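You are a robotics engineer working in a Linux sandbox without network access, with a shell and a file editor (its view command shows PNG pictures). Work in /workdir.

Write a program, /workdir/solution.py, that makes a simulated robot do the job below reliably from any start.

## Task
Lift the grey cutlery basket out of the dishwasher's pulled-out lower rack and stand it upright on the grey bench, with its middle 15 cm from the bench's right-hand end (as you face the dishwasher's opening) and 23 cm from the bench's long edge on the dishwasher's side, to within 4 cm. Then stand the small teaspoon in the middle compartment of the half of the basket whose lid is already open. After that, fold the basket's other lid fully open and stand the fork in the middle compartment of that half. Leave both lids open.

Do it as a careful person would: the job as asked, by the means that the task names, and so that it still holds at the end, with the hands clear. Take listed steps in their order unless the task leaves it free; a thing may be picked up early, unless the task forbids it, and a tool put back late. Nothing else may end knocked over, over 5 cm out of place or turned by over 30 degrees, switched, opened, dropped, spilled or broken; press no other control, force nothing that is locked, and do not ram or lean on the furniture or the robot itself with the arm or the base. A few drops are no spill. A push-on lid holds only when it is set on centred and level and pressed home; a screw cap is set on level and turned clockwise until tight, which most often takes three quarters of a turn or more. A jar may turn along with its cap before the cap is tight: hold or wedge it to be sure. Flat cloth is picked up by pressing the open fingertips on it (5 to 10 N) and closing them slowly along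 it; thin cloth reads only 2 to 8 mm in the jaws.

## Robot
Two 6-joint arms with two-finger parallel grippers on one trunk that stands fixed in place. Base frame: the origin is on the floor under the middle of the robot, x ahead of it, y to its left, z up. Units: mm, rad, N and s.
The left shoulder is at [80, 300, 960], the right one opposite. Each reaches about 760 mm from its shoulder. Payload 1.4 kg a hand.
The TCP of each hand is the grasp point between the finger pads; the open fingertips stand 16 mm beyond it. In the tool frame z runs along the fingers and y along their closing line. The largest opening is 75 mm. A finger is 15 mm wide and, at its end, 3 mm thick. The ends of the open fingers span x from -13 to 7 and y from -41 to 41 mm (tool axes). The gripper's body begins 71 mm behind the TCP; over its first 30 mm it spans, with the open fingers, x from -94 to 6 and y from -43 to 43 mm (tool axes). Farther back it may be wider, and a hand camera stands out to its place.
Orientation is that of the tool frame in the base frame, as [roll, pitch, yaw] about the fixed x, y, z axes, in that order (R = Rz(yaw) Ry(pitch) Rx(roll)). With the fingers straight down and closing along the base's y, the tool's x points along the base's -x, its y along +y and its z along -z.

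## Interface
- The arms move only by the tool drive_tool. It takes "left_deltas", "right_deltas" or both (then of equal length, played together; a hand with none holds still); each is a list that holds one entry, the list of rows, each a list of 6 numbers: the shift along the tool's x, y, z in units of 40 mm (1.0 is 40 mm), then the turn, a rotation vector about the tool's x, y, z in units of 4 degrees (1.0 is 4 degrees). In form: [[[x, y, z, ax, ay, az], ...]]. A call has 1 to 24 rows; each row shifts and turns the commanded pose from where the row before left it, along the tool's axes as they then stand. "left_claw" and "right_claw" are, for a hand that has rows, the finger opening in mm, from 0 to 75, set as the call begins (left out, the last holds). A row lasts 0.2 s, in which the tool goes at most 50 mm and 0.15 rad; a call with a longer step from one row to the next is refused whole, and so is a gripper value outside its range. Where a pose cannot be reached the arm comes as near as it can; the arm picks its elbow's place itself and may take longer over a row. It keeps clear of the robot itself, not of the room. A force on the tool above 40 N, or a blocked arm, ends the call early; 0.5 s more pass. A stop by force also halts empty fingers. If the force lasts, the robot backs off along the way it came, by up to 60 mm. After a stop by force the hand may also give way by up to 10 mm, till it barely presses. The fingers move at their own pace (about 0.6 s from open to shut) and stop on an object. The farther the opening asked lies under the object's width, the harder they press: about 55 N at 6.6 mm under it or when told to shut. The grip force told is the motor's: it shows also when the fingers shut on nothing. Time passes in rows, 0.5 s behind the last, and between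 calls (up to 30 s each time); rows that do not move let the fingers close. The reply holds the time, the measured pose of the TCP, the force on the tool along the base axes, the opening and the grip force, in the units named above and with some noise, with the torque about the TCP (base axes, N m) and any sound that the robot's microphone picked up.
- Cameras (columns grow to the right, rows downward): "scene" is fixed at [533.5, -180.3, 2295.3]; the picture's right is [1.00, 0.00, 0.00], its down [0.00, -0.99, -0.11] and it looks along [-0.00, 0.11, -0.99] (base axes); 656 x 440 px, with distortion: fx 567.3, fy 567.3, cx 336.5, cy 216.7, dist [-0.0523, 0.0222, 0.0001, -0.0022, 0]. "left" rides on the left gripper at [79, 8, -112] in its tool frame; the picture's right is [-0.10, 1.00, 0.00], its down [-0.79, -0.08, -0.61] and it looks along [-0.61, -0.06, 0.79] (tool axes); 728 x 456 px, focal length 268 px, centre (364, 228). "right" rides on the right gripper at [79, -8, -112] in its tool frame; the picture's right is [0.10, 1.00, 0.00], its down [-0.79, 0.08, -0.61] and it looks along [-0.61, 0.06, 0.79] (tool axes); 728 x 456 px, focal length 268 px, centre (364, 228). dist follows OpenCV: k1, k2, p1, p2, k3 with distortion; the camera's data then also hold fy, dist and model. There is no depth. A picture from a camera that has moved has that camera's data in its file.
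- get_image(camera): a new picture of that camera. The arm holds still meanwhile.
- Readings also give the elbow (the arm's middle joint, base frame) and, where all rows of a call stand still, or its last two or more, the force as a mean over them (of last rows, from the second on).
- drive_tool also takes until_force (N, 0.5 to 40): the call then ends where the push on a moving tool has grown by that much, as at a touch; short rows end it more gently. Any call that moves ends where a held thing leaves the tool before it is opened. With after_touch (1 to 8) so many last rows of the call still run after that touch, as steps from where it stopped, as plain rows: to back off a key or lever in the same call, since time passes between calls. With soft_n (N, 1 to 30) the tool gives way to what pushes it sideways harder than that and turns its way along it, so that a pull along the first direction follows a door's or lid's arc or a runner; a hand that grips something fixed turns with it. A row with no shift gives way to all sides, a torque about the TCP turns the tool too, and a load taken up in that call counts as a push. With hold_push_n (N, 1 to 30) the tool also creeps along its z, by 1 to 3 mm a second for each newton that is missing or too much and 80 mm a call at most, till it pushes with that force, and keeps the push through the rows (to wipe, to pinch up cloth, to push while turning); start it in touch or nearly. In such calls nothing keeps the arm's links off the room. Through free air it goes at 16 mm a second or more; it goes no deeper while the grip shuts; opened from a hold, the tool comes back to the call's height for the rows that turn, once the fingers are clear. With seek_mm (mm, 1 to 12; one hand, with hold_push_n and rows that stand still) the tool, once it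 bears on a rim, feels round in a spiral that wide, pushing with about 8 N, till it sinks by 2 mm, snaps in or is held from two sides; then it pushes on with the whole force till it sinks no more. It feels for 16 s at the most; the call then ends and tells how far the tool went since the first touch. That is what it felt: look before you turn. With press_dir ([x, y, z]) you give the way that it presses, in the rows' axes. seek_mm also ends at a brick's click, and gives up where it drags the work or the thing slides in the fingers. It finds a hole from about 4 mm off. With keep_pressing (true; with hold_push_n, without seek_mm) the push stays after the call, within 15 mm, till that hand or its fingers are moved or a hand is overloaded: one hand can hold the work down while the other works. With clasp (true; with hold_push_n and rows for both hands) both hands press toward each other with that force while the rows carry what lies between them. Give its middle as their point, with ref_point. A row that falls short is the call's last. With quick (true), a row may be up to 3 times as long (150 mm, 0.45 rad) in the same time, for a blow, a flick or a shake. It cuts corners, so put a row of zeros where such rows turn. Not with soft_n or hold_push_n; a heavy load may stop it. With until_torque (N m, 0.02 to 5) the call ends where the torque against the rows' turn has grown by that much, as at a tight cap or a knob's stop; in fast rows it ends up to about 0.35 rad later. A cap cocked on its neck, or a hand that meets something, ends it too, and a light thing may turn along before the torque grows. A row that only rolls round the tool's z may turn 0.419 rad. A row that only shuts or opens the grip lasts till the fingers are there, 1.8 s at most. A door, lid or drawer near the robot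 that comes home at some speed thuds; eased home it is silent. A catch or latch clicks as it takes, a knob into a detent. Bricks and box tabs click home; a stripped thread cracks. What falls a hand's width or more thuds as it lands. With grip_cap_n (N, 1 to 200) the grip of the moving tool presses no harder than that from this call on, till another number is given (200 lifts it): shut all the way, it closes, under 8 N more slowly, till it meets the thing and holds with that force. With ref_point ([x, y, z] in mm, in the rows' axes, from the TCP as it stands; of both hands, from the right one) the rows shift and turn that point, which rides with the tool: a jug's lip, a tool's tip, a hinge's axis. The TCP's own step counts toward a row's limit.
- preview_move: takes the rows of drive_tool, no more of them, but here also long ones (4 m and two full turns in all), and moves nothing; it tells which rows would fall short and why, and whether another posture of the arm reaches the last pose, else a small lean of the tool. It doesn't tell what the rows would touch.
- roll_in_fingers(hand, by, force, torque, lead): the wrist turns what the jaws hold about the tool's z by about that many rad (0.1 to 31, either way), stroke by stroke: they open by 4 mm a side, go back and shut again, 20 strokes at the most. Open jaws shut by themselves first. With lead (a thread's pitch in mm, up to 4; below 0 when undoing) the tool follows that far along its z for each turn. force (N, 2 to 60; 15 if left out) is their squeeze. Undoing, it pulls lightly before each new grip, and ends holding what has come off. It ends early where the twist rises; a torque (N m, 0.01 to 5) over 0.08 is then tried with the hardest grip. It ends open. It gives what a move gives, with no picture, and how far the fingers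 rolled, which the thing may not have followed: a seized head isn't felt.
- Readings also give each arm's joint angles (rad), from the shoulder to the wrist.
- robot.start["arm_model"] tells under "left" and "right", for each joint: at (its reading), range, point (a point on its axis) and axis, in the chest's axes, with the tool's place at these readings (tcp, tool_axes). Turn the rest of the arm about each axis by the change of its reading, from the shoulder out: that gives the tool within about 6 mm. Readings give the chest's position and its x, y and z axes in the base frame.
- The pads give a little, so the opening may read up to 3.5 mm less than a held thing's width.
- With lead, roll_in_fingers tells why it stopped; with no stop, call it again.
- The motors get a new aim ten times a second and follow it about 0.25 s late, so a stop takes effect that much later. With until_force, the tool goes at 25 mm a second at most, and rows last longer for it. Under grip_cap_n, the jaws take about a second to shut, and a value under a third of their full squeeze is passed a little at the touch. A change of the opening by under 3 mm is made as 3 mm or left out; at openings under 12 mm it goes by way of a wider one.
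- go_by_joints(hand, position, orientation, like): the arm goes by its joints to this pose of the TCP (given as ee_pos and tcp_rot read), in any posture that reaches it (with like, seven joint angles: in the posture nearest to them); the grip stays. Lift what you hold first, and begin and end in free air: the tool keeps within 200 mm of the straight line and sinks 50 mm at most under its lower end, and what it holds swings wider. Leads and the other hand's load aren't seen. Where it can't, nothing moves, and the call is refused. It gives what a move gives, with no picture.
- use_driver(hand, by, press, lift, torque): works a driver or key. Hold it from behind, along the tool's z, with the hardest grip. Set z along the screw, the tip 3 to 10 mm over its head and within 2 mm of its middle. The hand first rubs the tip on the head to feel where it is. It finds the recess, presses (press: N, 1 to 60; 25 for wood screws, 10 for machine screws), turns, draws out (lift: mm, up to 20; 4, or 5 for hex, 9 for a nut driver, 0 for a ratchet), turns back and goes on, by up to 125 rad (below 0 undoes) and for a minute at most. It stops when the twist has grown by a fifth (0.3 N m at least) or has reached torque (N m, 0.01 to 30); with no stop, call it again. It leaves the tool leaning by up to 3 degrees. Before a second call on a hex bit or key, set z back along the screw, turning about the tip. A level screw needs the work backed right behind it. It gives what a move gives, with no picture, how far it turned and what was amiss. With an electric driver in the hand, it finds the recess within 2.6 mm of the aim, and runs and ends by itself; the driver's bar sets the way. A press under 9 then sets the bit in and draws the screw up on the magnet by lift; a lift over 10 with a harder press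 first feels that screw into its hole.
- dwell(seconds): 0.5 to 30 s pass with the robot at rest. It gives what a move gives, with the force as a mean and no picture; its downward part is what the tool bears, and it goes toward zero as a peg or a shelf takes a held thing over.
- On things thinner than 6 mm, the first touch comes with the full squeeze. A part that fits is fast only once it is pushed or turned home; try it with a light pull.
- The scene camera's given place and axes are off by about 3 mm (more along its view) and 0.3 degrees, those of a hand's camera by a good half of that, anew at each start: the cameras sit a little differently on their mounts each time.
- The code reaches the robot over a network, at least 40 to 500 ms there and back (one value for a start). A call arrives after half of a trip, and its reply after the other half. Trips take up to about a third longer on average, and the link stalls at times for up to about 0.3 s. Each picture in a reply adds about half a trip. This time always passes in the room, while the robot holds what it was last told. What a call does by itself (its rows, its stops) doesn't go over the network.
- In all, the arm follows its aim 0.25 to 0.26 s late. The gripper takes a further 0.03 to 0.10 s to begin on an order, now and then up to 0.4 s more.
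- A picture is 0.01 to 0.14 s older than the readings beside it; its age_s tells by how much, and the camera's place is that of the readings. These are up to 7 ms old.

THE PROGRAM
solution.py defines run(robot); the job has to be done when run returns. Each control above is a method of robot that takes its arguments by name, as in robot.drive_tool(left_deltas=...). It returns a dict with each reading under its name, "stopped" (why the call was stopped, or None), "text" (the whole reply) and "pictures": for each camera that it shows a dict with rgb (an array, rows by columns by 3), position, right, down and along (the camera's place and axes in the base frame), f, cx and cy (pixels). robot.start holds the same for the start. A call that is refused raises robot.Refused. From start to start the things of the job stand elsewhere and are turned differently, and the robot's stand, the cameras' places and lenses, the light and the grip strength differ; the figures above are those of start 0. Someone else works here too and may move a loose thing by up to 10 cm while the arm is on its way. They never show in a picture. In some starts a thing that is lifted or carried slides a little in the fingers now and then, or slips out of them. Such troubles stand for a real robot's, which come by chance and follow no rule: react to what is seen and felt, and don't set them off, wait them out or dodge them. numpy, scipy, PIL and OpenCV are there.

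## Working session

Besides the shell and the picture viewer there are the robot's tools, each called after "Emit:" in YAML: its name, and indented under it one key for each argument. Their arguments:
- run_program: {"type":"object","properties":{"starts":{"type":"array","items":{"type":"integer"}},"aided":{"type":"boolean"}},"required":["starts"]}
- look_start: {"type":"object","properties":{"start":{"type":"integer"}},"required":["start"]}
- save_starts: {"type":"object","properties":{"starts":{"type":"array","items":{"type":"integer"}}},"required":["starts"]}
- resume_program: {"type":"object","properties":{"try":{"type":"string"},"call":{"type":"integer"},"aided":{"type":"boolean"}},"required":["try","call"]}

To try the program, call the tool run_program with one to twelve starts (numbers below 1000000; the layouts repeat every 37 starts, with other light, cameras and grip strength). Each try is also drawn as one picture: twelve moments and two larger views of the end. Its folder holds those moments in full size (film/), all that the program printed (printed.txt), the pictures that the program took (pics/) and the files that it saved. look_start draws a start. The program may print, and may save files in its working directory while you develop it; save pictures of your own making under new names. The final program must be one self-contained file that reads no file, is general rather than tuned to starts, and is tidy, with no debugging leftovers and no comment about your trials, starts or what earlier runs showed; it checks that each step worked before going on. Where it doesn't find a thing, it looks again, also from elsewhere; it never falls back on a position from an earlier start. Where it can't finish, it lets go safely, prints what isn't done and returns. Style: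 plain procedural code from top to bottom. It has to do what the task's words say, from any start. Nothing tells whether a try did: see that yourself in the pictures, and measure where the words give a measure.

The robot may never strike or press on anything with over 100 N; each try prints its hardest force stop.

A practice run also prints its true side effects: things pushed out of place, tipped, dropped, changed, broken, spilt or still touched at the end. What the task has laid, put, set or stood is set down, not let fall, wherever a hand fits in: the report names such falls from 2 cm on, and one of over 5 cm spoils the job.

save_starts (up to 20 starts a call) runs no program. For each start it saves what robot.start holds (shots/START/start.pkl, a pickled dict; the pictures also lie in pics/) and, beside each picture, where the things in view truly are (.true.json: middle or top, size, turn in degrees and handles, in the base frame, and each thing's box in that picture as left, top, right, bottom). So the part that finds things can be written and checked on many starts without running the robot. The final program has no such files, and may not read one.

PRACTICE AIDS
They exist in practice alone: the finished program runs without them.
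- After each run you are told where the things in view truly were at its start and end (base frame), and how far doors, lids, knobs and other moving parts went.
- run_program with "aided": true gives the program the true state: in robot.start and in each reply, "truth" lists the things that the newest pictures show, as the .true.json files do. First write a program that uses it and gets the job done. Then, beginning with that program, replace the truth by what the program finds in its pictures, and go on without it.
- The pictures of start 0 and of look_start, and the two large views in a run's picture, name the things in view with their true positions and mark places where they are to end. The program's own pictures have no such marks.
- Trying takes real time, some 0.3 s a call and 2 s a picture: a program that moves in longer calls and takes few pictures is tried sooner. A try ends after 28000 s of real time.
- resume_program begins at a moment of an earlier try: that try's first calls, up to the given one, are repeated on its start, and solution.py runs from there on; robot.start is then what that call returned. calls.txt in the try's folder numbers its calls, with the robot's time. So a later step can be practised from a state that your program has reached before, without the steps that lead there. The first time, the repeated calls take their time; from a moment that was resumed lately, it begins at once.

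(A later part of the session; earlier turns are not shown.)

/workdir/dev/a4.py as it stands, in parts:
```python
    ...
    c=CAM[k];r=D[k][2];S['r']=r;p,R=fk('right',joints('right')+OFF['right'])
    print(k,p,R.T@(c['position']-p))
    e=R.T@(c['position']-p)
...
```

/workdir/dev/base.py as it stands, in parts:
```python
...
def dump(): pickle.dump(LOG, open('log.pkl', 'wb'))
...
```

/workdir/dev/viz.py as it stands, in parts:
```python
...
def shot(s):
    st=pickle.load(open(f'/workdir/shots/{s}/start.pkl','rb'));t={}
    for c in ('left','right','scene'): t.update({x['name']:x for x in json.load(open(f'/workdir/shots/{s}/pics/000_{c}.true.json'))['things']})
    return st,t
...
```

View /workdir/view/a.png

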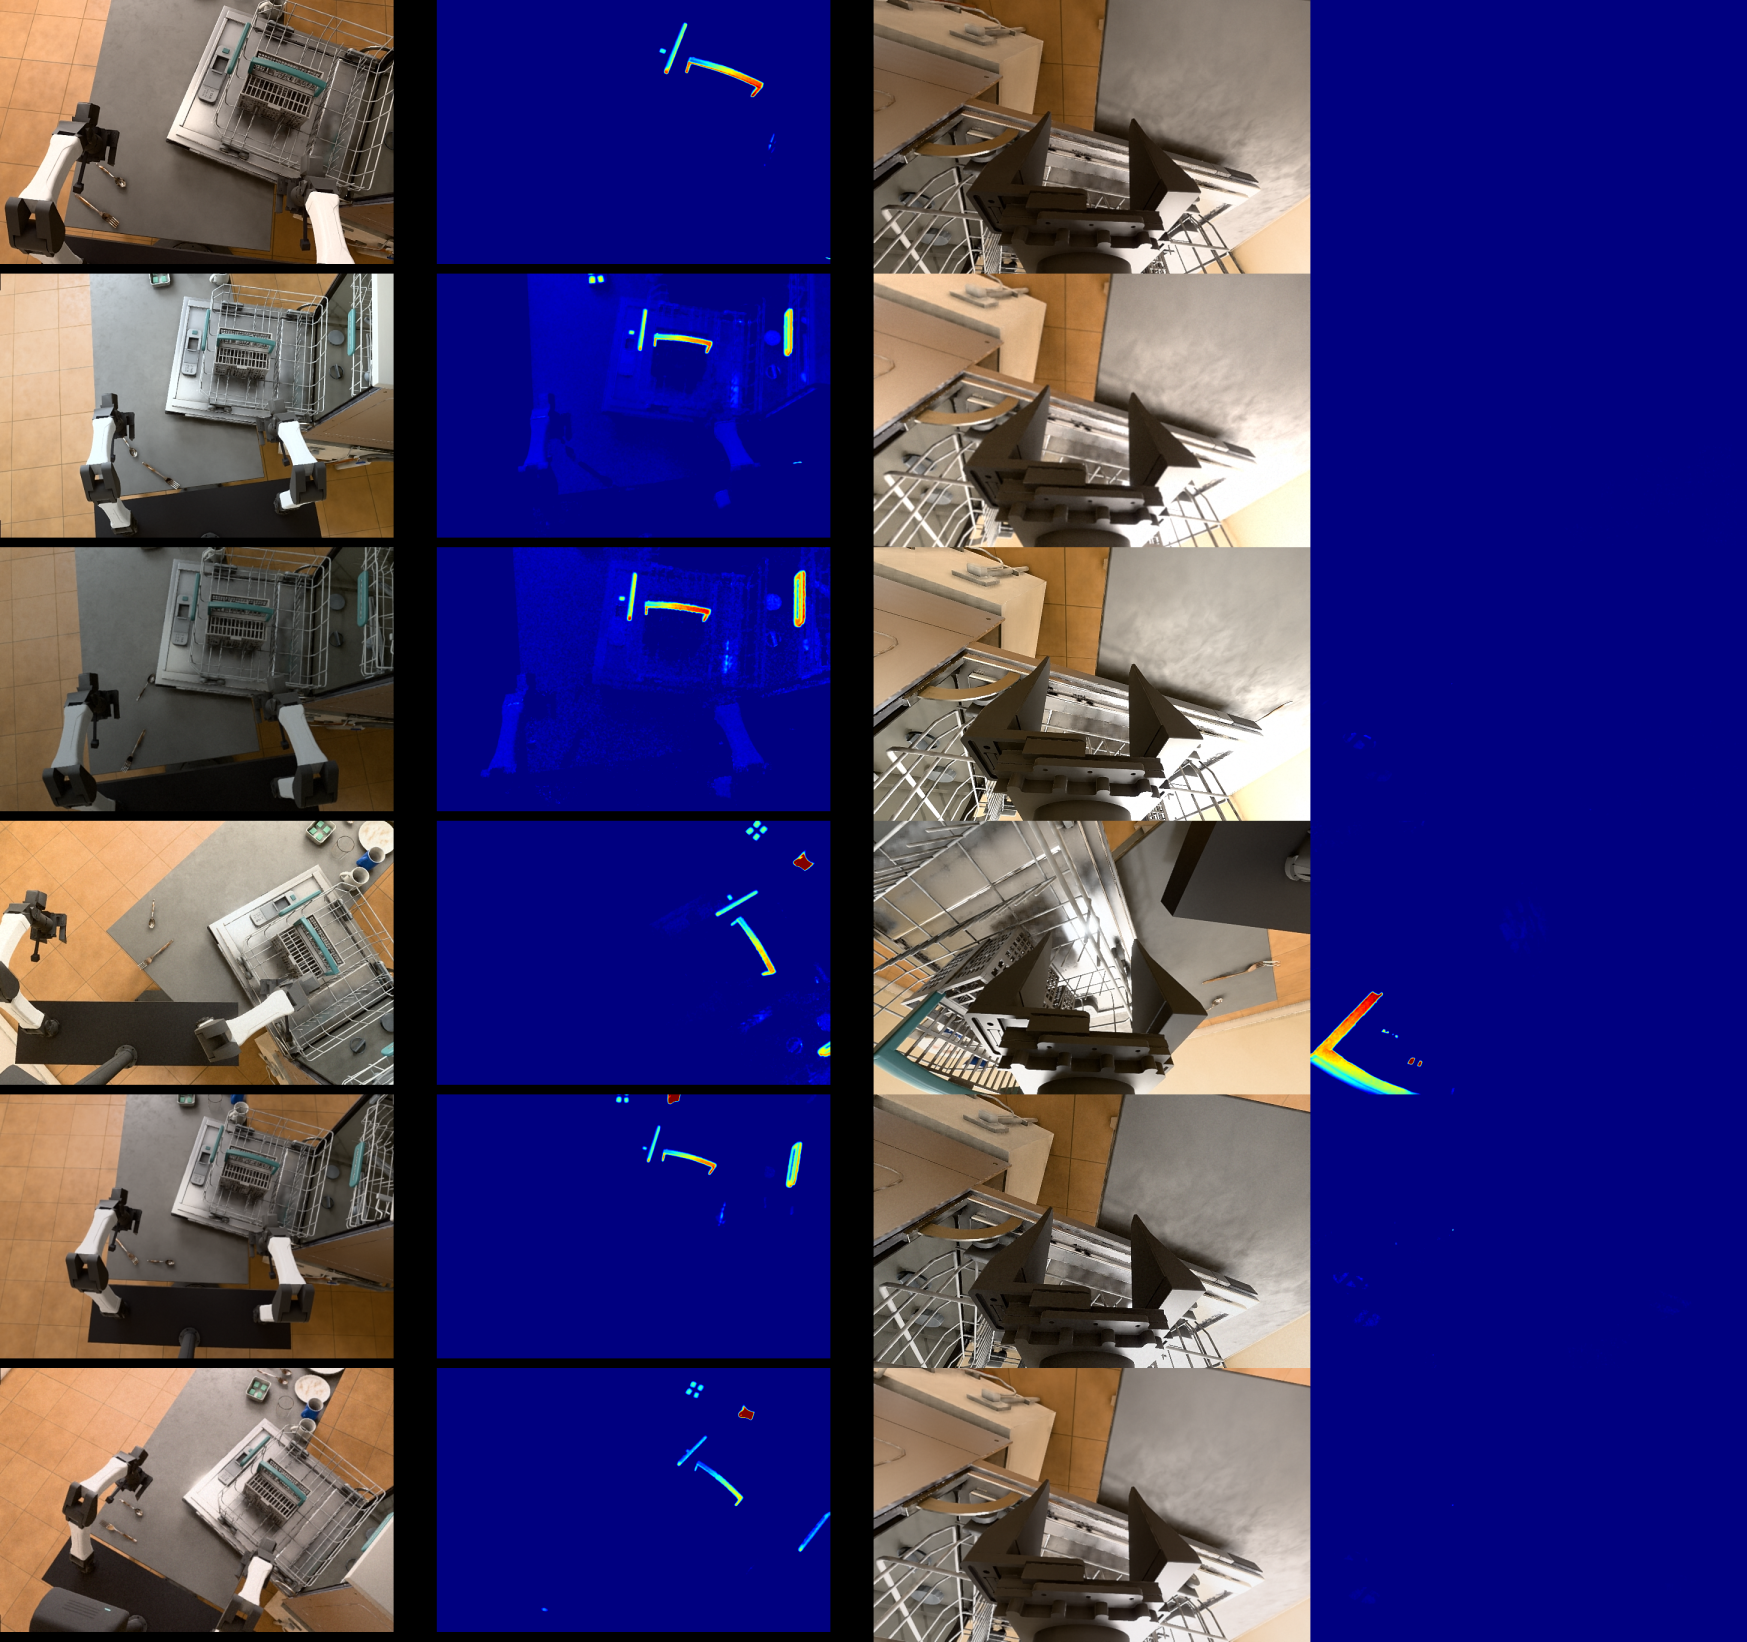

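```bash
cd /workdir; cat > parts/10_geometry.py <<'E'
# ---------------------------------------------------------------- geometry and kinematics

def turn(axis, angle):
    """Rotation matrices about the x, y or z axis (0, 1, 2), for one angle or many."""
    c, s = np.cos(angle), np.sin(angle)
    i, j = (axis + 1) % 3, (axis + 2) % 3
    rot = np.zeros(np.shape(angle) + (3, 3))
    rot[..., axis, axis] = 1
    rot[..., i, i], rot[..., i, j], rot[..., j, i], rot[..., j, j] = c, -s, s, c
    return rot


def spin(vector):
    return Rotation.from_rotvec(vector).as_matrix()


def spin_vector(rot):
    return Rotation.from_matrix(rot).as_rotvec()


def unit(v):
    return v / np.linalg.norm(v, axis=-1, keepdims=True)


def heading(v):
    return np.arctan2(v[1], v[0])


def pose_of(position, rot=np.eye(3)):
    pose = np.zeros(np.broadcast_shapes(np.shape(position)[:-1], rot.shape[:-2]) + (4, 4))
    pose[..., :3, :3], pose[..., :3, 3], pose[..., 3, 3] = rot, position, 1
    return pose


def upright(position, yaw):
    return pose_of(position, turn(2, yaw))


def shifted(pose, shift):
    """The pose moved along the base axes."""
    return pose_of(pose[..., :3, 3] + shift, pose[..., :3, :3])


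def apply(pose, points):
    return np.asarray(points, float) @ pose[:3, :3].T + pose[:3, 3]


def pointing(yaw, pitch, roll=0.0):
    """Tool axes with the fingers along yaw and pitched down; at no roll the camera is underneath."""
    return turn(2, yaw) @ turn(1, pitch + np.pi / 2) @ turn(2, roll)


def between(start, end, step=25.0):
    """Poses along the straight way from start to end, the end included."""
    twist = spin_vector(end[:3, :3] @ start[:3, :3].T)
    shift = end[:3, 3] - start[:3, 3]
    count = int(max(np.linalg.norm(shift) / step, np.linalg.norm(twist) / 0.07)) + 1
    part = np.arange(1, count + 1)[:, None] / count
    return pose_of(start[:3, 3] + part * shift, spin(part * twist) @ start[:3, :3])


def links(hand, q):
    """Tool pose, and the shoulder, elbow, wrist and hand joints, for joint angles of shape (..., 6)."""
    side = SIDE[hand]
    swing = turn(2, side * q[..., 0])
    shoulder = [60, -300 * side, 960] + swing @ [20, 0, 0]
    elbow = shoulder + swing @ turn(1, q[..., 1]) @ [0, 0, UPPER_ARM]
    wrist = elbow + swing @ turn(1, q[..., 1] + q[..., 2] - np.pi / 2) @ FOREARM
    bend = swing @ turn(1, q[..., 1] + q[..., 2] + q[..., 3] - np.pi / 2)
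    knuckle = wrist + bend @ [WRIST_LINK, 0, 0]
    rot = bend @ turn(2, side * (np.pi / 2 - q[..., 4])) @ turn(0, side * q[..., 5]) @ turn(1, np.pi / 2)
    return pose_of(knuckle + rot @ HAND_LINK, rot), shoulder, elbow, wrist, knuckle, bend[..., 2]


def tool_at(hand, q):
    return links(hand, q)[0]


def joints_for(hand, pose):
    """Joint angles for tool poses of shape (..., 4, 4); NaN where the arm is too short."""
    side = SIDE[hand]
    x, y, z = np.moveaxis(pose[..., :3, 3] - pose[..., :3, :3] @ HAND_LINK - [60, -300 * side, 960], -1, 0)
    swing = np.arctan2(y, x)
    rot = turn(2, -swing) @ pose[..., :3, :3] @ turn(1, -np.pi / 2)
    yaw = np.arcsin(np.clip(rot[..., 1, 0], -1, 1))
    pitch = np.arctan2(-rot[..., 2, 0], rot[..., 0, 0])
    rest = turn(2, -yaw) @ turn(1, -pitch) @ rot
    out, up = np.hypot(x, y) - 20 - WRIST_LINK * np.cos(pitch), z + WRIST_LINK * np.sin(pitch)
    lower = np.linalg.norm(FOREARM)
    cos = (out ** 2 + up ** 2 - UPPER_ARM ** 2 - lower ** 2) / (2 * UPPER_ARM * lower)
    fold = np.arccos(np.where(np.abs(cos) <= 1, cos, np.nan))
    lift = np.arctan2(out, up) - np.arctan2(lower * np.sin(fold), UPPER_ARM + lower * np.cos(fold))
    elbow = fold + np.arctan2(FOREARM[2], FOREARM[0])
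    wrist = (pitch - lift - elbow + 1.5 * np.pi) % (2 * np.pi) - np.pi
    roll = np.arctan2(rest[..., 2, 1], rest[..., 1, 1])
    return np.stack([side * swing, lift, elbow, wrist, np.pi / 2 - side * yaw, side * roll], -1)


E
cat > parts/00_head.py <<'E'
"""Moves the cutlery basket from the dishwasher to the bench and stands the teaspoon and the fork in it.

Lengths are in mm, angles in rad, and a pose is a 4 x 4 matrix in the robot's base frame.
"""
import cv2
import numpy as np
from numpy.linalg import inv, norm
from scipy.optimize import least_squares
from scipy.spatial.transform import Rotation

DEG = np.pi / 180

# The robot.
SIDE = {'left': -1, 'right': 1}
UPPER_ARM, FOREARM, WRIST_LINK, HAND_LINK = 264, np.array([245., 0, 60]), 74, np.array([44, 0, 166.3])
JOINT_LOW = np.array([-2.583, -1.536, 0.035, -1.536, 0.035, -2.059])
JOINT_HIGH = np.array([3.019, 2.059, 3.054, 1.536, 3.107, 2.059])

# The furniture.
BENCH_TOP, BENCH_WIDTH = 710, 730
RACK_FLOOR, RACK_GRIP_HEIGHT = 837, 1020

# The basket, in its own frame: origin under its middle, y along its handle.
BAR_MIDDLE, BAR_BOW, POST = 213.3, 13.5, 106.5


E
cat > parts/20_vision.py <<'E'
# ---------------------------------------------------------------- pictures

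def camera_of(picture):
    """A picture with its lens and its pose, whose axes are the picture's right, down and along."""
    axes = np.array([picture['right'], picture['down'], picture['along']]).T
    lens = np.array([[picture['f'], 0, picture['cx']], [0, picture.get('fy', picture['f']), picture['cy']], [0, 0, 1]])
    return {'rgb': np.asarray(picture['rgb'], np.float32), 'pose': pose_of(picture['position'], spin(spin_vector(axes))),
            'lens': lens, 'dist': np.array(picture.get('dist', np.zeros(5)), float)}


def project(cam, points):
    local = apply(inv(cam['pose']), points)
    x, y = np.moveaxis(np.clip(local[..., :2] / np.maximum(local[..., 2:], 1e-3), -3, 3), -1, 0)
    k1, k2, p1, p2, k3 = cam['dist']
    r2 = x * x + y * y
    gain = 1 + r2 * (k1 + r2 * (k2 + r2 * k3))
    bent = [x * gain + 2 * p1 * x * y + p2 * (r2 + 2 * x * x), y * gain + 2 * p2 * x * y + p1 * (r2 + 2 * y * y)]
    return np.stack(bent, -1) * np.diag(cam['lens'])[:2] + cam['lens'][:2, 2]


def rays(cam, pixels):
    flat = cv2.undistortPoints(np.asarray(pixels, float).reshape(-1, 1, 2), cam['lens'], cam['dist'])[:, 0]
    return unit(np.c_[flat, np.ones(len(flat))]) @ cam['pose'][:3, :3].T


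def on_level(cam, pixels, height):
    way, eye = rays(cam, pixels), cam['pose'][:3, 3]
    return eye + way * (height - eye[2]) / way[:, 2:]


def sample(image, pixels):
    """The image at a two-dimensional array of pixel places; NaN outside it."""
    return cv2.remap(image, pixels.astype(np.float32), None, cv2.INTER_LINEAR,
                     borderMode=cv2.BORDER_CONSTANT, borderValue=(np.nan,) * 4)


def edge_misfit(cam):
    """A function that tells how far each straight edge in the picture is from running in given directions."""
    grey = np.uint8(255 * (cam['rgb'].mean(2) / 255) ** 0.7)
    ends = cv2.createLineSegmentDetector().detect(grey)[0][:, 0]
    length = norm(ends[:, :2] - ends[:, 2:], axis=1)
    ends, length = ends[length > 18], length[length > 18]
    first, second = rays(cam, ends[:, :2]), rays(cam, ends[:, 2:])
    normal, middle = unit(np.cross(first, second)), unit(first + second)

    def misfit(directions):
        error = directions @ normal.T / np.sqrt(np.maximum(1 - (directions @ middle.T) ** 2, 0.01))
        return np.take_along_axis(error, np.abs(error).argmin(-2)[..., None, :], -2)[..., 0, :]
    return misfit, length


def level_directions(cam):
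    """Yaws in a quarter turn, and how much straight edge runs along or across each."""
    misfit, length = edge_misfit(cam)
    yaws = np.arange(0, 90, 0.1) * DEG
    return yaws, np.exp(-(misfit(turn(2, -yaws)[:, :2]) / 0.015) ** 2) @ length


def camera_twist(cam, yaws):
    """The small rotation that squares the picture with the room's edges, and its covariance."""
    misfit, length = edge_misfit(cam)
    room = np.vstack([turn(2, -yaw)[:2] for yaw in yaws] + [[0, 0, 1]])
    tries = np.mgrid[-9:10, -9:10, -9:10].reshape(3, -1).T * DEG
    support = np.concatenate([np.exp(-(misfit(room @ spin(part)) / 0.015) ** 2) @ length for part in np.array_split(tries, 20)])
    fit = least_squares(lambda twist: misfit(room @ spin(twist)) * np.sqrt(length) / 0.04, tries[support.argmax()], loss='cauchy')
    return fit.x, inv(fit.jac.T @ fit.jac + np.eye(3))


# ---------------------------------------------------------------- finding the basket and the furniture

def teal_patches(cam):
    """The outlines of the teal things in the picture, as arrays of pixel places."""
    red, green, blue = cv2.split(cv2.GaussianBlur(cam['rgb'], (0, 0), 0.7))
    teal = (np.minimum(green, 1.3 * blue) - red) / (green + red + 16)
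    teal = (teal - np.percentile(teal[teal < 0.08], 75)) * (blue < 1.4 * green)
    level = np.maximum(0.06, 0.4 * cv2.dilate(teal, np.ones((5, 5))))
    fine = np.uint8(cv2.resize(teal - level, None, fx=2, fy=2) > 0)
    outlines = cv2.findContours(fine, cv2.RETR_EXTERNAL, cv2.CHAIN_APPROX_NONE)[0]
    return [outline[:, 0] / 2 - 0.25 for outline in outlines if cv2.contourArea(outline) > 60]


def handle_distance(points):
    """Signed distance from points in the basket's frame to its arched handle."""
    x, y, z = np.abs(points[..., 0]), np.abs(points[..., 1]), points[..., 2]
    arch = np.abs(np.maximum(z - BAR_MIDDLE + BAR_BOW * (y / POST) ** 2, y - POST))
    across, through = x - 6.8, np.maximum(arch - 2.3, 131 - z)
    return np.hypot(np.maximum(across, 0), np.maximum(through, 0)) + np.minimum(np.maximum(across, through), 0) - 3.4


def nearest_to_handle(basket, eyes, ways):
    """For each ray, the point where it comes closest to the handle, in the basket's frame."""
    eyes, ways = apply(inv(basket), eyes)[:, None], (ways @ basket[:3, :3])[:, None]
    depth = np.sum(([0, 0, 180] - eyes) * ways, -1)
    for steps in (np.arange(-130, 131, 4), np.arange(-3, 3.1, 0.75)):
        points = eyes + (depth + steps)[..., None] * ways
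        depth = depth + steps[handle_distance(points).argmin(1), None]
    return (eyes + depth[..., None] * ways)[:, 0], depth[:, 0]


def fit_basket(cams, basket, spread):
    """The basket's pose from the outline of its handle, or None.

    spread tells how far the guess may be off: along the basket's x, y and z, then about them.
    """
    eyes, ways, focal = [], [], []
    for cam in cams:
        for outline in teal_patches(cam):
            inside = ((outline > 1.5) & (outline < np.array(cam['rgb'].shape[1::-1]) - 2.5)).all(1)
            if inside.sum() < 20:
                continue
            way = rays(cam, outline[inside][::1 + len(outline) // 400])
            eye = np.tile(cam['pose'][:3, 3], (len(way), 1))
            if np.percentile(handle_distance(nearest_to_handle(basket, eye, way)[0]), 40) < 2 * spread[0] + 5:
                eyes, ways, focal = eyes + [eye], ways + [way], focal + [cam['lens'][0, 0]] * len(way)
    if len(focal) < 60:
        return None
    eyes, ways, change = np.vstack(eyes), np.vstack(ways), np.zeros(6)
    bar = pose_of([0, 0, BAR_MIDDLE])
    for loose in np.r_[np.geomspace(spread[0], 0.3, 24), [0.3] * 6]:
        found = basket @ bar @ pose_of(change[:3], spin(change[3:])) @ inv(bar)
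        points, depth = nearest_to_handle(found, eyes, ways)
        error, pixel = handle_distance(points), np.abs(depth) / focal
        normal = handle_distance(points[:, None] + 0.3 * np.eye(3)) - handle_distance(points[:, None] - 0.3 * np.eye(3))
        along = ways @ found[:3, :3]
        normal = unit(normal - along * np.sum(normal * along, 1, keepdims=True) + 1e-9)
        slope = np.c_[normal, np.cross(points - bar[:3, 3], normal)]
        scale = np.hypot(np.where(error > 0, loose, loose / 3), 0.6 * pixel)
        weight = 0.1 / (scale ** 2 + error ** 2) / (1 + (error / (3 * scale)) ** 2)
        stiffness = slope.T @ (slope * weight[:, None]) + np.diag(1 / np.square(spread))
        change = change + np.linalg.solve(stiffness, slope.T @ (weight * error) - change / np.square(spread))
    close = np.abs(error) < 0.6 + pixel
    return found if close.mean() > 0.5 and np.ptp(points[close, 1]) > 70 else None


def teal_bars(cam, height):
    """Middle, yaw and length of each slender teal thing, taken to lie at the given height."""
    bars = []
    for outline in teal_patches(cam):
        flat = np.float32(on_level(cam, outline, height)[:, :2])
        along = cv2.fitLine(flat, cv2.DIST_HUBER, 0, 0.01, 0.01)[:2, 0]
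        lengthwise, crosswise = flat @ along, flat @ [-along[1], along[0]]
        if np.ptp(lengthwise) > 120:
            middle = turn(2, heading(along)) @ [(lengthwise.min() + lengthwise.max()) / 2, np.median(crosswise), height]
            bars.append((middle, heading(along), np.ptp(lengthwise)))
    return bars


def find_dishwasher(cam):
    """Poses of the rack's grip (y points the way the rack is pulled out) and of the basket behind it."""
    yaws, support = level_directions(cam)
    for grip, grip_yaw, grip_length in teal_bars(cam, RACK_GRIP_HEIGHT):
        for bar, bar_yaw, bar_length in teal_bars(cam, RACK_FLOOR + BAR_MIDDLE):
            if abs(np.cos(bar_yaw - grip_yaw)) > 0.5 or norm(grip - bar) > 300 or bar_length < grip_length + 15:
                continue
            off = (yaws - grip_yaw + np.pi / 4) % (np.pi / 2) - np.pi / 4
            yaw = grip_yaw + off[np.argmax(support * (np.abs(off) < 5 * DEG))]
            yaw += np.pi * (turn(2, yaw)[:, 1] @ (grip - bar) < 0)
            across = bar_yaw + np.pi / 2
            across += np.pi * (turn(2, across)[:, 0] @ bar > 0)
            basket = fit_basket([cam], upright(bar - [0, 0, BAR_MIDDLE], across), [10, 10, 1, 0.01, 0.01, 0.1])
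            if basket is not None:
                return upright(grip * [1, 1, 0], yaw), basket
    return None


def plan_view(cam, frame, xs, ys):
    """The picture laid flat on the frame's xy plane; rows run along ys and columns along xs."""
    x, y = np.meshgrid(xs, ys)
    return sample(cam['rgb'], project(cam, apply(frame, np.stack([x, y, 0 * x], -1))))


def find_bench(cam, washer):
    """Pose of the bench top's corner between its right-hand end and its edge on the dishwasher's side.

    x runs along that edge and y across the bench.
    """
    yaws, support = level_directions(cam)
    off = (yaws - heading(washer[:, 0]) + np.pi / 4) % (np.pi / 2) - np.pi / 4
    best, corner = 0, None
    for _ in range(2):
        peak = off[support.argmax()]
        support = support * (np.abs(off - peak) > 4 * DEG)
        frame = upright(washer[:3, 3] + [0, 0, BENCH_TOP], heading(washer[:, 0]) + peak)
        xs, ys = np.arange(-1000, 600, 2.0), np.arange(-600, 900, 2.0)
        view = cv2.GaussianBlur(plan_view(cam, frame, xs, ys), (0, 0), 1)
        light = np.log(view.mean(2) + 4)
        tint = (view[..., 0] - view[..., 2]) / (view.sum(2) + 12)
        front = norm(np.stack(np.meshgrid(xs, ys - 350), -1), axis=2) < 110
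        unlike = np.maximum(np.abs(tint - np.nanmedian(tint[front])) / 0.14, (np.nanmedian(light[front]) - light) / 1.8)
        grey = np.clip(1.5 - 2 * unlike, 0, 1)
        end = np.nansum(grey[:, 4:] - grey[:, :-4], 0)
        edge = np.nansum(grey[4:] - grey[:-4], 1)
        span = BENCH_WIDTH // 2
        edges = edge[:-span] - edge[span:]
        if min(end.max(), edges.max()) > max(best, 60):
            best = min(end.max(), edges.max())
            corner = frame @ pose_of([xs[end.argmax() + 2], ys[edges.argmax() + 2], 0])
    return corner


E
cat > dev/load.py <<'E'
"""Loads the parts into one namespace, for offline tests."""
import glob,pickle,json,sys,time
for f in sorted(glob.glob('/workdir/parts/[0-9]*.py')): exec(compile(open(f).read(),f,'exec'))
np.set_printoptions(precision=1,suppress=True,linewidth=170)
def shot(s):
    st=pickle.load(open(f'/workdir/shots/{s}/start.pkl','rb'));t={}
    for c in ('left','right','scene'): t.update({x['name']:x for x in json.load(open(f'/workdir/shots/{s}/pics/000_{c}.true.json'))['things']})
    return st,t
def grid(ims,cols):
    H=max(i.shape[0] for i in ims);W=max(i.shape[1] for i in ims)
    M=np.zeros((H*((len(ims)+cols-1)//cols),W*cols,3),np.uint8)
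    for k,i in enumerate(ims): M[k//cols*H:k//cols*H+i.shape[0],k%cols*W:k%cols*W+i.shape[1]]=i
    return M
def bgr(rgb,sc=1,gamma=1):
    im=np.uint8(255*(np.clip(np.nan_to_num(rgb),0,255)/255)**gamma)[:,:,::-1]
    return np.ascontiguousarray(cv2.resize(im,None,fx=sc,fy=sc,interpolation=cv2.INTER_CUBIC if sc>1 else cv2.INTER_AREA))
def draw(img,c,P,col=(0,0,255),sc=1):
    P=np.asarray(P,float);Q=np.concatenate([np.linspace(a,b,12) for a,b in zip(P,P[1:])]) if len(P)>1 else P
    ok=apply(inv(c['pose']),Q)[:,2]>5
    uv=(project(c,Q[ok])+.5)*sc-.5
    if len(uv)>1: cv2.polylines(img,[np.int32(np.clip(uv,-1e4,1e4)*16)],False,col,1,cv2.LINE_AA,4)
    elif len(uv): cv2.circle(img,tuple(np.int32(uv[0]*16).tolist()),32,col,-1,cv2.LINE_AA,4)
def ticks(im,x0,y0,res,step=20):
    im=np.ascontiguousarray(im)
    for x in range(int(np.ceil(x0/step)*step),int(x0+im.shape[1]*res),step):
        cv2.putText(im,str(x),(int((x-x0)/res),10),0,.35,(0,255,255))
        for y in range(int(np.ceil(y0/step)*step),int(y0+im.shape[0]*res),step):
            cv2.drawMarker(im,(int((x-x0)/res),int((y-y0)/res)),(0,0,255),cv2.MARKER_CROSS,5);cv2.putText(im,str(y),(0,int((y-y0)/res)),0,.35,(0,255,255))
    return im
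def wrapd(a): return (a+180)%360-180
E
cat > dev/t2.py <<'E'
from load import *
for s in range(37):
    st,t=shot(s);c=camera_of(st['pictures']['scene']);t0=time.time()
    r=find_dishwasher(c)
    if r is None: print(s,'none',teal_bars(c,1030));continue
    w,b=r;tb=t['cutlery basket'];be=t['loading bench'];Rw=turn(2,(be['yaw']+180)*DEG)
    cor=find_bench(c,w);tc=be['top']+Rw@[-820,-365,0]
    print(s,'bask',b[:3,3]-tb['centre']+[0,0,109],round(wrapd(heading(b[:,0])/DEG-tb['yaw']),1),'grip',(w[:3,3]-t['steel dishwasher lower rack']['handles'][0])[:2],round(wrapd(heading(w[:,0])/DEG-tb['yaw']+180),1),
      'bench',None if cor is None else ((cor[:3,3]-tc)[:2],round(wrapd(heading(cor[:,0])/DEG-be['yaw']-180),1)),round(time.time()-t0,2))
E
python3 dev/t2.py
```

```text
0 bask [2.9 2.7 0. ] 0.3 grip [2.6 3.7] 0.1 bench (array([5. , 2.7]), np.float64(0.1)) 0.4
1 bask [-7.2  3.1 -0. ] 0.3 grip [-6.   3.1] 0.4 bench (array([-3.3, -4.9]), np.float64(0.2)) 0.31
2 bask [3.2 0.5 0.1] -0.3 grip [ 6.7 -1.2] -0.2 bench (array([ 8. , -1.1]), np.float64(-0.2)) 0.33
3 bask [ 0.1 -5.2  0.1] 0.1 grip [ 2.  -5.1] 0.2 bench (array([  2.4, -10.1]), np.float64(0.1)) 0.3
4 bask [ 2.4 -4.7  0.1] -0.2 grip [ 4.8 -4. ] 0.0 bench (array([ 4.8, -2. ]), np.float64(0.0)) 0.31
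5 bask [-1.6  8.   0.1] -0.2 grip [ 2.7 10.6] 0.0 bench (array([-1.7, 13.7]), np.float64(-0.1)) 0.32
6 bask [-5.9  5.   0.1] -0.2 grip [-1.4  8.3] 0.1 bench (array([-3.8,  9.3]), np.float64(-0.1)) 0.34
7 bask [-2.   8.4  0. ] -0.0 grip [1.4 8.4] 0.0 bench (array([ 1.4, 12.4]), np.float64(0.0)) 0.34
8 bask [0.1 2.9 0. ] -0.3 grip [ 5.5 10.4] -0.1 bench (array([2.8, 8.4]), np.float64(-0.2)) 0.34
9 bask [-8.1 -7.1  0. ] 0.0 grip [-5.2 -0.9] -0.2 bench (array([-8.9, -7.7]), np.float64(-0.5)) 0.31
10 bask [3.6 6.  0. ] -0.1 grip [6.7 5.9] -0.1 bench (array([8.4, 8.9]), np.float64(-0.1)) 0.32
11 bask [ 2.1 -7.7 -0. ] 0.6 grip [ 2.3 -4.1] 0.3 bench (array([  6.6, -13.1]), np.float64(0.1)) 0.3
12 bask [-1.5  0.7 -0. ] 0.4 grip [-1.2  2. ] 0.1 bench (array([ 1.1, -5. ]), np.float64(0.1)) 0.36
13 bask [ 7.4 -1.   0.1] -0.2 grip [10.8 -2.7] 0.1 bench (array([ 9.1, -1.7]), np.float64(0.1)) 0.32
14 bask [3.1 3.5 0. ] 0.0 grip [6.6 3.4] 0.0 bench (array([8.2, 0.4]), np.float64(-0.1)) 0.33
15 bask [-9.9  1.   0. ] -0.1 grip [-6.1  5.6] 0.0 bench (array([-4.5, -3.4]), np.float64(-0.1)) 0.32
16 bask [ 1.6 -0.1 -0. ] -0.5 grip [ 4.8 -0.3] -0.3 bench (array([ 5.8, -1.2]), np.float64(-0.3)) 0.27
17 bask [ 5.5 -0.5  0.1] -0.0 grip [8.2 0.4] 0.3 bench (array([4.5, 3.4]), np.float64(0.1)) 0.28
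18 bask [ 1.7 -4.3  0.2] -0.5 grip [8.2 3.7] -0.4 bench (array([-1.2,  3.9]), np.float64(-0.4)) 0.31
19 bask [ 5.4 -4.2  0.1] -0.4 grip [ 9.4 -3.9] -0.2 bench (array([6.4, 1.2]), np.float64(-0.3)) 0.28
20 bask [-3.  -3.2 -0.1] 0.2 grip [-2.8 -2.7] -0.2 bench (array([ 2.6, -6.7]), np.float64(-0.2)) 0.35
21 bask [-1.2 -1.2  0. ] 0.3 grip [-1.1  0.1] 0.3 bench (array([ 1.6, -3.9]), np.float64(0.2)) 0.31
22 bask [ 6.7 -1.   0.2] -0.1 grip [10.  -3.4] 0.2 bench (array([ 8.9, -2.7]), np.float64(0.2)) 0.32
23 bask [-4.9  6.4  0. ] 0.1 grip [-1.6  4.3] 0.1 bench (array([-4.2, -0.5]), np.float64(-0.1)) 0.3
24 bask [-0.8  5.   0. ] -0.0 grip [1.9 4.6] 0.2 bench (array([6.2, 1.6]), np.float64(0.1)) 0.32
25 bask [0.4 5.9 0. ] -0.2 grip [ 4.3 10.6] -0.2 bench (array([ 3.6, 10.6]), np.float64(-0.2)) 0.27
26 bask [11.5 -2.7  0. ] 0.5 grip [12.8  2.2] 0.3 bench (array([19.5, -7.9]), np.float64(0.2)) 0.3Traceback (most recent call last):
  File "/workdir/dev/t2.py", line 8, in <module>
    print(s,'bask',b[:3,3]-tb['centre']+[0,0,109],round(wrapd(heading(b[:,0])/DEG-tb['yaw']),1),'grip',(w[:3,3]-t['steel dishwasher lower rack']['handles'][0])[:2],round(wrapd(heading(w[:,0])/DEG-tb['yaw']+180),1),
                                                                                                                ~^^^^^^^^^^^^^^^^^^^^^^^^^^^^^^^
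KeyError: 'steel dishwasher lower rack'
```

```bash
cd /workdir; cat > dev/t2.py <<'E'
from load import *
E=[]
for s in range(37):
    st,t=shot(s);c=camera_of(st['pictures']['scene']);t0=time.time();row=[]
    for it in range(2):
        w,b=find_dishwasher(c);tb=t['cutlery basket'];be=t['loading bench'];Rw=turn(2,(be['yaw']+180)*DEG)
        cor=find_bench(c,w);tc=be['top']+Rw@[-820,-365,0]
        row+=[*(b[:2,3]-tb['centre'][:2]),*(cor[:3,3]-tc)[:2]]
        if it==0:
            v,C=camera_twist(c,[heading(w[:,0]),heading(cor[:,0])]);c['pose'][:3,:3]=spin(v)@c['pose'][:3,:3]
    print(s,np.array(row),(v/DEG).round(2).tolist(),(np.sqrt(np.diag(C))/DEG).round(2).tolist(),round(time.time()-t0,2));E.append(row)
print(np.mean(E,0),np.std(E,0))
E
python3 dev/t2.py
```

```text
0 [ 2.9  2.7  5.   2.7  2.3 -0.8  4.3 -0.7] [-0.15, 0.03, -0.0] [0.08, 0.11, 0.04] 0.68
1 [-7.2  3.1 -3.3 -4.9  0.6 -1.8  4.9 -8.9] [-0.24, -0.35, -0.0] [0.13, 0.08, 0.05] 0.66
2 [ 3.2  0.5  8.  -1.1  4.3  1.6  9.3 -0.1] [0.06, -0.07, 0.02] [0.07, 0.09, 0.04] 0.73
3 [  0.1  -5.2   2.4 -10.1   2.3  -1.2   4.9  -4.2] [0.23, -0.12, 0.04] [0.11, 0.07, 0.04] 0.81
4 [ 2.4 -4.7  4.8 -2.   4.9 -6.   7.4 -3.1] [-0.05, -0.09, 0.01] [0.13, 0.11, 0.04] 0.74
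5 [-1.6  8.  -1.7 13.7 -0.6  1.5  1.   3.5] [-0.36, -0.05, -0.04] [0.14, 0.12, 0.04] 0.73
6 [-5.9  5.  -3.8  9.3 -4.6 -1.2 -4.7 -0.5] [-0.36, -0.05, -0.03] [0.1, 0.1, 0.04] 0.8
7 [-2.   8.4  1.4 12.4 -0.7  2.2  2.4  4.4] [-0.27, -0.03, -0.01] [0.14, 0.08, 0.04] 0.72
8 [ 0.1  2.9  2.8  8.4 -1.8 -0.   0.7  3.4] [-0.14, 0.08, -0.02] [0.12, 0.08, 0.04] 0.79
9 [-8.1 -7.1 -8.9 -7.7 -0.3 -4.8  1.6 -4.5] [0.09, -0.34, -0.03] [0.09, 0.08, 0.04] 0.79
10 [ 3.6  6.   8.4  8.9  1.9  1.   6.2 -2.2] [-0.29, 0.1, -0.04] [0.14, 0.14, 0.04] 0.76
11 [  2.1  -7.7   6.6 -13.1   4.7  -3.9   9.5  -7.2] [0.17, -0.11, -0.01] [0.08, 0.11, 0.04] 0.7
12 [-1.5  0.7  1.1 -5.   2.   2.   7.  -1.6] [0.09, -0.22, -0.04] [0.07, 0.1, 0.04] 0.73
13 [ 7.4 -1.   9.1 -1.7  4.4  1.1  7.9  0. ] [0.06, 0.12, 0.01] [0.14, 0.12, 0.04] 0.7
14 [ 3.1  3.5  8.2  0.4 -1.5 -0.8  3.  -5. ] [-0.23, 0.24, -0.09] [0.14, 0.09, 0.05] 0.7
15 [-9.9  1.  -4.5 -3.4  0.2 -4.   6.1 -7.6] [-0.2, -0.39, -0.02] [0.11, 0.12, 0.04] 0.74
16 [ 1.6 -0.1  5.8 -1.2  0.3  0.7  4.5  1.4] [0.05, 0.06, -0.0] [0.05, 0.13, 0.04] 0.75
17 [ 5.5 -0.5  4.5  3.4  4.5 -2.8  3.5 -1. ] [-0.08, 0.04, -0.05] [0.13, 0.06, 0.04] 0.74
18 [  1.7  -4.3  -1.2   3.9   6.  -10.6   3.2  -3.9] [-0.34, -0.22, -0.03] [0.11, 0.14, 0.04] 0.78
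19 [ 5.4 -4.2  6.4  1.2  2.  -2.6  2.7  0.6] [0.08, 0.19, 0.01] [0.08, 0.09, 0.04] 0.71
20 [-3.  -3.2  2.6 -6.7  1.1 -3.8  6.8 -7.2] [-0.03, -0.18, -0.01] [0.04, 0.11, 0.04] 0.68
21 [-1.2 -1.2  1.6 -3.9 -2.8  0.2 -0.2 -2.6] [0.08, 0.11, 0.05] [0.09, 0.09, 0.04] 0.76
22 [ 6.7 -1.   8.9 -2.7  3.  -3.4  3.7 -6.1] [-0.13, 0.21, 0.03] [0.1, 0.08, 0.05] 0.68
23 [-4.9  6.4 -4.2 -0.5 -4.3  7.3 -3.5  0.1] [0.05, -0.05, -0.03] [0.17, 0.11, 0.05] 0.68
24 [-0.8  5.   6.2  1.6 -4.4  3.  -0.1 -1.5] [-0.13, 0.19, -0.02] [0.09, 0.07, 0.05] 0.74
25 [ 0.4  5.9  3.6 10.6 -1.  -4.1  1.7 -5.6] [-0.45, 0.06, -0.08] [0.09, 0.11, 0.04] 0.74
26 [11.5 -2.7 19.5 -7.9  3.1 -1.9  8.7 -7.2] [0.04, 0.39, -0.01] [0.04, 0.07, 0.04] 0.69
27 [ 7.8 -2.6  7.7 -0.   3.  -0.9  2.6  1.5] [0.1, 0.26, -0.01] [0.16, 0.07, 0.04] 0.78
28 [  0.4   6.7   8.2   1.1   1.7  -0.8   8.9 -12.2] [-0.47, -0.05, 0.0] [0.14, 0.05, 0.04] 0.71
29 [-1.3 -1.4  1.6 -4.7  1.4 -3.7  4.3 -6.8] [-0.1, -0.1, 0.0] [0.13, 0.09, 0.04] 0.7
30 [1.2 1.4 0.2 7.9 1.4 1.3 0.4 7.8] [-0.01, -0.01, 0.01] [0.1, 0.09, 0.04] 0.81
31 [ -1.7   0.3   0.   -2.9  -2.1  -6.3  -0.4 -11.1] [-0.37, 0.03, 0.02] [0.04, 0.07, 0.03] 0.66
32 [-3.3 -3.3 -1.1 -6.3  2.5 -2.7  6.9 -3.7] [0.03, -0.27, -0.01] [0.11, 0.25, 0.04] 0.62
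33 [13.1  0.6 15.   2.6  5.6 -1.1  6.6 -0.6] [-0.08, 0.29, -0.02] [0.13, 0.12, 0.04] 0.75
34 [0.2 3.1 1.2 6.7 2.1 0.6 3.  4.3] [-0.12, -0.07, 0.01] [0.14, 0.06, 0.04] 0.73
35 [-7.9 -6.5 -7.8 -8.9  1.6 -3.4  4.6 -1.5] [0.21, -0.51, 0.03] [0.1, 0.08, 0.04] 0.73
36 [  3.7 -11.2  10.5 -20.3   1.1  -2.2   5.8  -7.8] [0.38, 0.11, -0.03] [0.06, 0.07, 0.03] 0.77
[ 0.6  0.1  3.4 -0.6  1.2 -1.4  3.9 -2.6] [5.1 4.6 5.8 7.2 2.7 3.1 3.4 4.5]
```

```bash
cd /workdir; cat > dev/t3.py <<'E'
from load import *
out={}
for s in range(37):
    st,t=shot(s);be=t['loading bench'];y=(be['yaw']+180)*DEG;o=[]
    for h in SIDE:
        c=camera_of(st['pictures'][h]);q=np.delete(st[h+'_joint angles'],2)
        v,C=camera_twist(c,[y,y-15*DEG]);T=tool_at(h,q)
        J=np.array([spin_vector(tool_at(h,q+1e-4*e)[:3,:3]@T[:3,:3].T)/1e-4 for e in np.eye(6)]).T
        d=np.zeros(6);d[3:]=np.linalg.solve(J[:,3:],v);c['pose']=tool_at(h,q+d)@inv(T)@c['pose'];out[s,h]=c
        o+=[h[0],d[3:]/DEG,(np.sqrt(np.diag(C))/DEG).round(2).tolist()]
        for x in json.load(open(f'shots/{s}/pics/000_{h}.true.json'))['things']:
            if x['name'] in('fork','teaspoon') and h=='left':
                P=apply(upright(x['centre'],x['yaw']*DEG),np.array([[a,b,k] for a in(-.5,.5) for b in (-.5,.5) for k in(-.5,.5)])*x['size']);uv=project(c,P)
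                o.append(((np.r_[uv.min(0),uv.max(0)]-x['box']).reshape(2,2).mean(0)).round())
    print(s,*o)
pickle.dump(out,open('dev/cams_start.pkl','wb'))
E
python3 dev/t3.py
```

```text
Traceback (most recent call last):
  File "/workdir/dev/t3.py", line 14, in <module>
    o.append(((np.r_[uv.min(0),uv.max(0)]-x['box']).reshape(2,2).mean(0)).round())
                                          ~^^^^^^^
KeyError: 'box'
```

```bash
cd /workdir; sed -i "s/and h=='left':/and h=='left' and 'box' in x:/" dev/t3.py; python3 dev/t3.py
```

```text
0 l [-0.8 -2.  -0.9] [0.14, 0.09, 0.08] [ 4. -4.] r [1.6 1.4 4.6] [0.09, 0.08, 0.06]
1 l [ 1.5  1.5 -2. ] [0.11, 0.07, 0.07] [-3.  5.] [  33. -164.] r [-2.4 -1.   0.4] [0.09, 0.1, 0.06]
2 l [ 5.8  0.8 -0.7] [0.12, 0.08, 0.06] [13. 31.] [-35. -28.] r [-3.8 -0.9  0.4] [0.09, 0.12, 0.06]
3 l [-2.6 -0.2  1.1] [0.09, 0.08, 0.07] [  2. -12.] r [ 3.2 -1.4  1.2] [0.09, 0.1, 0.05]
4 l [1.3 0.7 1.4] [0.1, 0.08, 0.08] [-14.   4.] [ -39. -198.] r [-0.3  0.7  0.5] [0.08, 0.1, 0.05]
5 l [ 0.6 -1.8  0.5] [0.05, 0.08, 0.06] [-9. 16.] [ 37. -91.] r [-0.8  1.8  4.2] [0.08, 0.08, 0.06]
6 l [-1.9 -0.   1.5] [0.11, 0.07, 0.06] [-6. -5.] r [-3.5  0.7  0.7] [0.09, 0.09, 0.07]
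7 l [-0.2 -0.9 -3.2] [0.13, 0.09, 0.09] [ 0. -1.] [-144. -116.] r [-0.  -0.8  0.4] [0.1, 0.1, 0.07]
8 l [-3.7 -1.3  1.3] [0.15, 0.09, 0.08] [-4. -8.] [-58. -97.] r [1.5 1.2 2.2] [0.09, 0.13, 0.06]
9 l [ 1.4  0.5 -0.9] [0.13, 0.09, 0.07] [0. 2.] r [ 2.6 -1.  -3.2] [0.07, 0.07, 0.04]
10 l [3.  0.7 4.6] [0.1, 0.07, 0.06] [1. 7.] r [ 1.6 -1.3 -0.5] [0.08, 0.08, 0.05]
11 l [ 0.8 -1.4  0.9] [0.11, 0.07, 0.05] [3. 3.] [-33. -81.] r [-1.  -1.   0.2] [0.09, 0.08, 0.06]
12 l [ 4.1 -1.1 -0.5] [0.11, 0.1, 0.07] [ 2. 10.] [-12. -19.] r [-1.4 -0.9 -1. ] [0.1, 0.09, 0.06]
13 l [1.4 0.5 1.7] [0.13, 0.07, 0.06] [-35.   1.] [ -72. -102.] r [ 0.2 -0.1  1.7] [0.1, 0.11, 0.08]
14 l [-0.2  0.9 -1.2] [0.12, 0.09, 0.09] [-20.  28.] [  24. -189.] r [0.5 0.1 1. ] [0.09, 0.09, 0.05]
15 l [-0.5 -1.8 -3.1] [0.08, 0.08, 0.07] [ 5. -0.] [ -73. -113.] r [3.4 0.3 1.2] [0.08, 0.12, 0.07]
16 l [ 3.5 -1.9  6.8] [0.1, 0.07, 0.05] [ 7. 10.] [16. 20.] r [-2.8  1.4  1.9] [0.09, 0.08, 0.06]
17 l [-3.  -1.9  2.3] [0.12, 0.07, 0.07] [-2. -6.] r [3.6 1.4 1. ] [0.08, 0.09, 0.06]
18 l [ 2.1 -1.2 -1.3] [0.1, 0.07, 0.06] [2. 6.] [-13. -50.] r [-0.6 -0.7 -0.2] [0.08, 0.08, 0.06]
19 l [-1.3  1.1 -1.3] [0.13, 0.08, 0.08] [-32. -43.] [-14.  -4.] r [-0.9 -0.8 -1.2] [0.09, 0.08, 0.06]
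20 l [-2.1 -0.5  1.5] [0.1, 0.08, 0.07] [-2. -5.] r [ 0.7  1.3 -0.7] [0.09, 0.11, 0.06]
21 l [-5.8 -1.2 -1.9] [0.11, 0.08, 0.08] [ -3. -16.] [-33. -54.] r [ 5.2  0.7 -0.1] [0.09, 0.12, 0.06]
22 l [1.9 2.4 1.2] [0.2, 0.21, 0.07] [-1.  3.] [-29.  39.] r [-3.5 -0.6 -0.7] [0.07, 0.09, 0.06]
23 l [-0.9  0.3  1. ] [0.15, 0.12, 0.04] [-8. -0.] [-9. -4.] r [ 1.5 -4.1  0.9] [0.06, 0.11, 0.06]
24 l [ 0.3  2.3 -5.3] [0.1, 0.08, 0.08] [ 14. -14.] [-30. -33.] r [ 3.4  0.9 -3. ] [0.08, 0.08, 0.05]
25 l [ 0.4 -0.6 -1.2] [0.11, 0.1, 0.1] [-3.  2.] [ -85. -134.] r [-2.8  2.2 -4.6] [0.08, 0.09, 0.05]
26 l [ 1.9 -0.2  2.9] [0.1, 0.09, 0.09] [3. 7.] [ 71. -80.] r [-1.6 -2.8  1.8] [0.09, 0.09, 0.06]
27 l [-0.6 -0.4 -0.4] [0.13, 0.09, 0.1] [-8.  1.] [-17. -29.] r [ 2.3 -1.1  2.4] [0.09, 0.05, 0.06]
28 l [ 0.8  0.2 -0.3] [0.12, 0.08, 0.06] [-3.  7.] [-90. -99.] r [-3.  -2.1 -3. ] [0.09, 0.1, 0.07]
29 l [-3.5 -0.2 -0.5] [0.06, 0.1, 0.08] [-21. -90.] [ -4. -80.] r [ 1.1 -2.6  3.8] [0.07, 0.08, 0.05]
30 l [3.7 1.6 1.9] [0.09, 0.08, 0.06] [ 9. 23.] [ 3. -5.] r [-0.8 -1.6 -5.7] [0.08, 0.1, 0.05]
31 l [-5.6 -0.4 -3.6] [0.1, 0.08, 0.09] [ -4. -11.] [-122. -303.] r [-0.9  2.8  1.5] [0.11, 0.14, 0.07]
32 l [-0.2 -1.1  0.8] [0.15, 0.16, 0.11] [-11.  10.] [-1.  5.] r [-3.5 -1.7  0.7] [0.08, 0.07, 0.06]
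33 l [ 1.2  1.  -3.1] [0.14, 0.1, 0.08] [-4.  4.] r [ 5.1  2.3 -2.6] [0.09, 0.12, 0.05]
34 l [ 2.   0.2 -3.1] [0.08, 0.06, 0.07] [-14.  -4.] [  0. -28.] r [3.8 0.7 1. ] [0.1, 0.1, 0.06]
35 l [-0.3  0.4  2.5] [0.13, 0.11, 0.1] [-3. -2.] r [-0.3 -2.4  1.7] [0.09, 0.1, 0.06]
36 l [ 0.7 -1.7  4.4] [0.12, 0.09, 0.08] [5. 3.] [  47. -168.] r [-2.7 -0.5 -1.8] [0.09, 0.09, 0.06]
```

```bash
cd /workdir; cat > dev/t4.py <<'E'
from load import *
C=pickle.load(open('dev/cams_start.pkl','rb'));ims={'fork':[],'teaspoon':[]}
for s in range(37):
    st,t=shot(s);c=C[s,'left']
    for n in ims:
        if n not in t: continue
        x=t[n];F=upright([*x['centre'][:2],715],x['yaw']*DEG);L=x['size'][0]/2
        uv=project(c,apply(F,[[-L,0,0],[L,0,0],[0,0,0]]))
        if (uv[:,1]<0).any() or (uv[:,0]<0).any() or (uv[:,0]>728).any() or ((uv[:,1]>200)&(abs(uv[:,0]-370)<190)).any() or (uv[:,1]>450).any(): continue
        im=ticks(bgr(plan_view(c,F,np.arange(-115,115,.4),np.arange(-28,28,.4))),-115,-28,.4);cv2.putText(im,str(s),(20,130),0,.6,(255,0,0),2);ims[n].append(im)
print([len(v) for v in ims.values()])
cv2.imwrite('view/a.png',grid(ims['fork'][:12]+ims['teaspoon'][:12],3))
E
python3 dev/t4.py
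```

```text
[2, 12]
```

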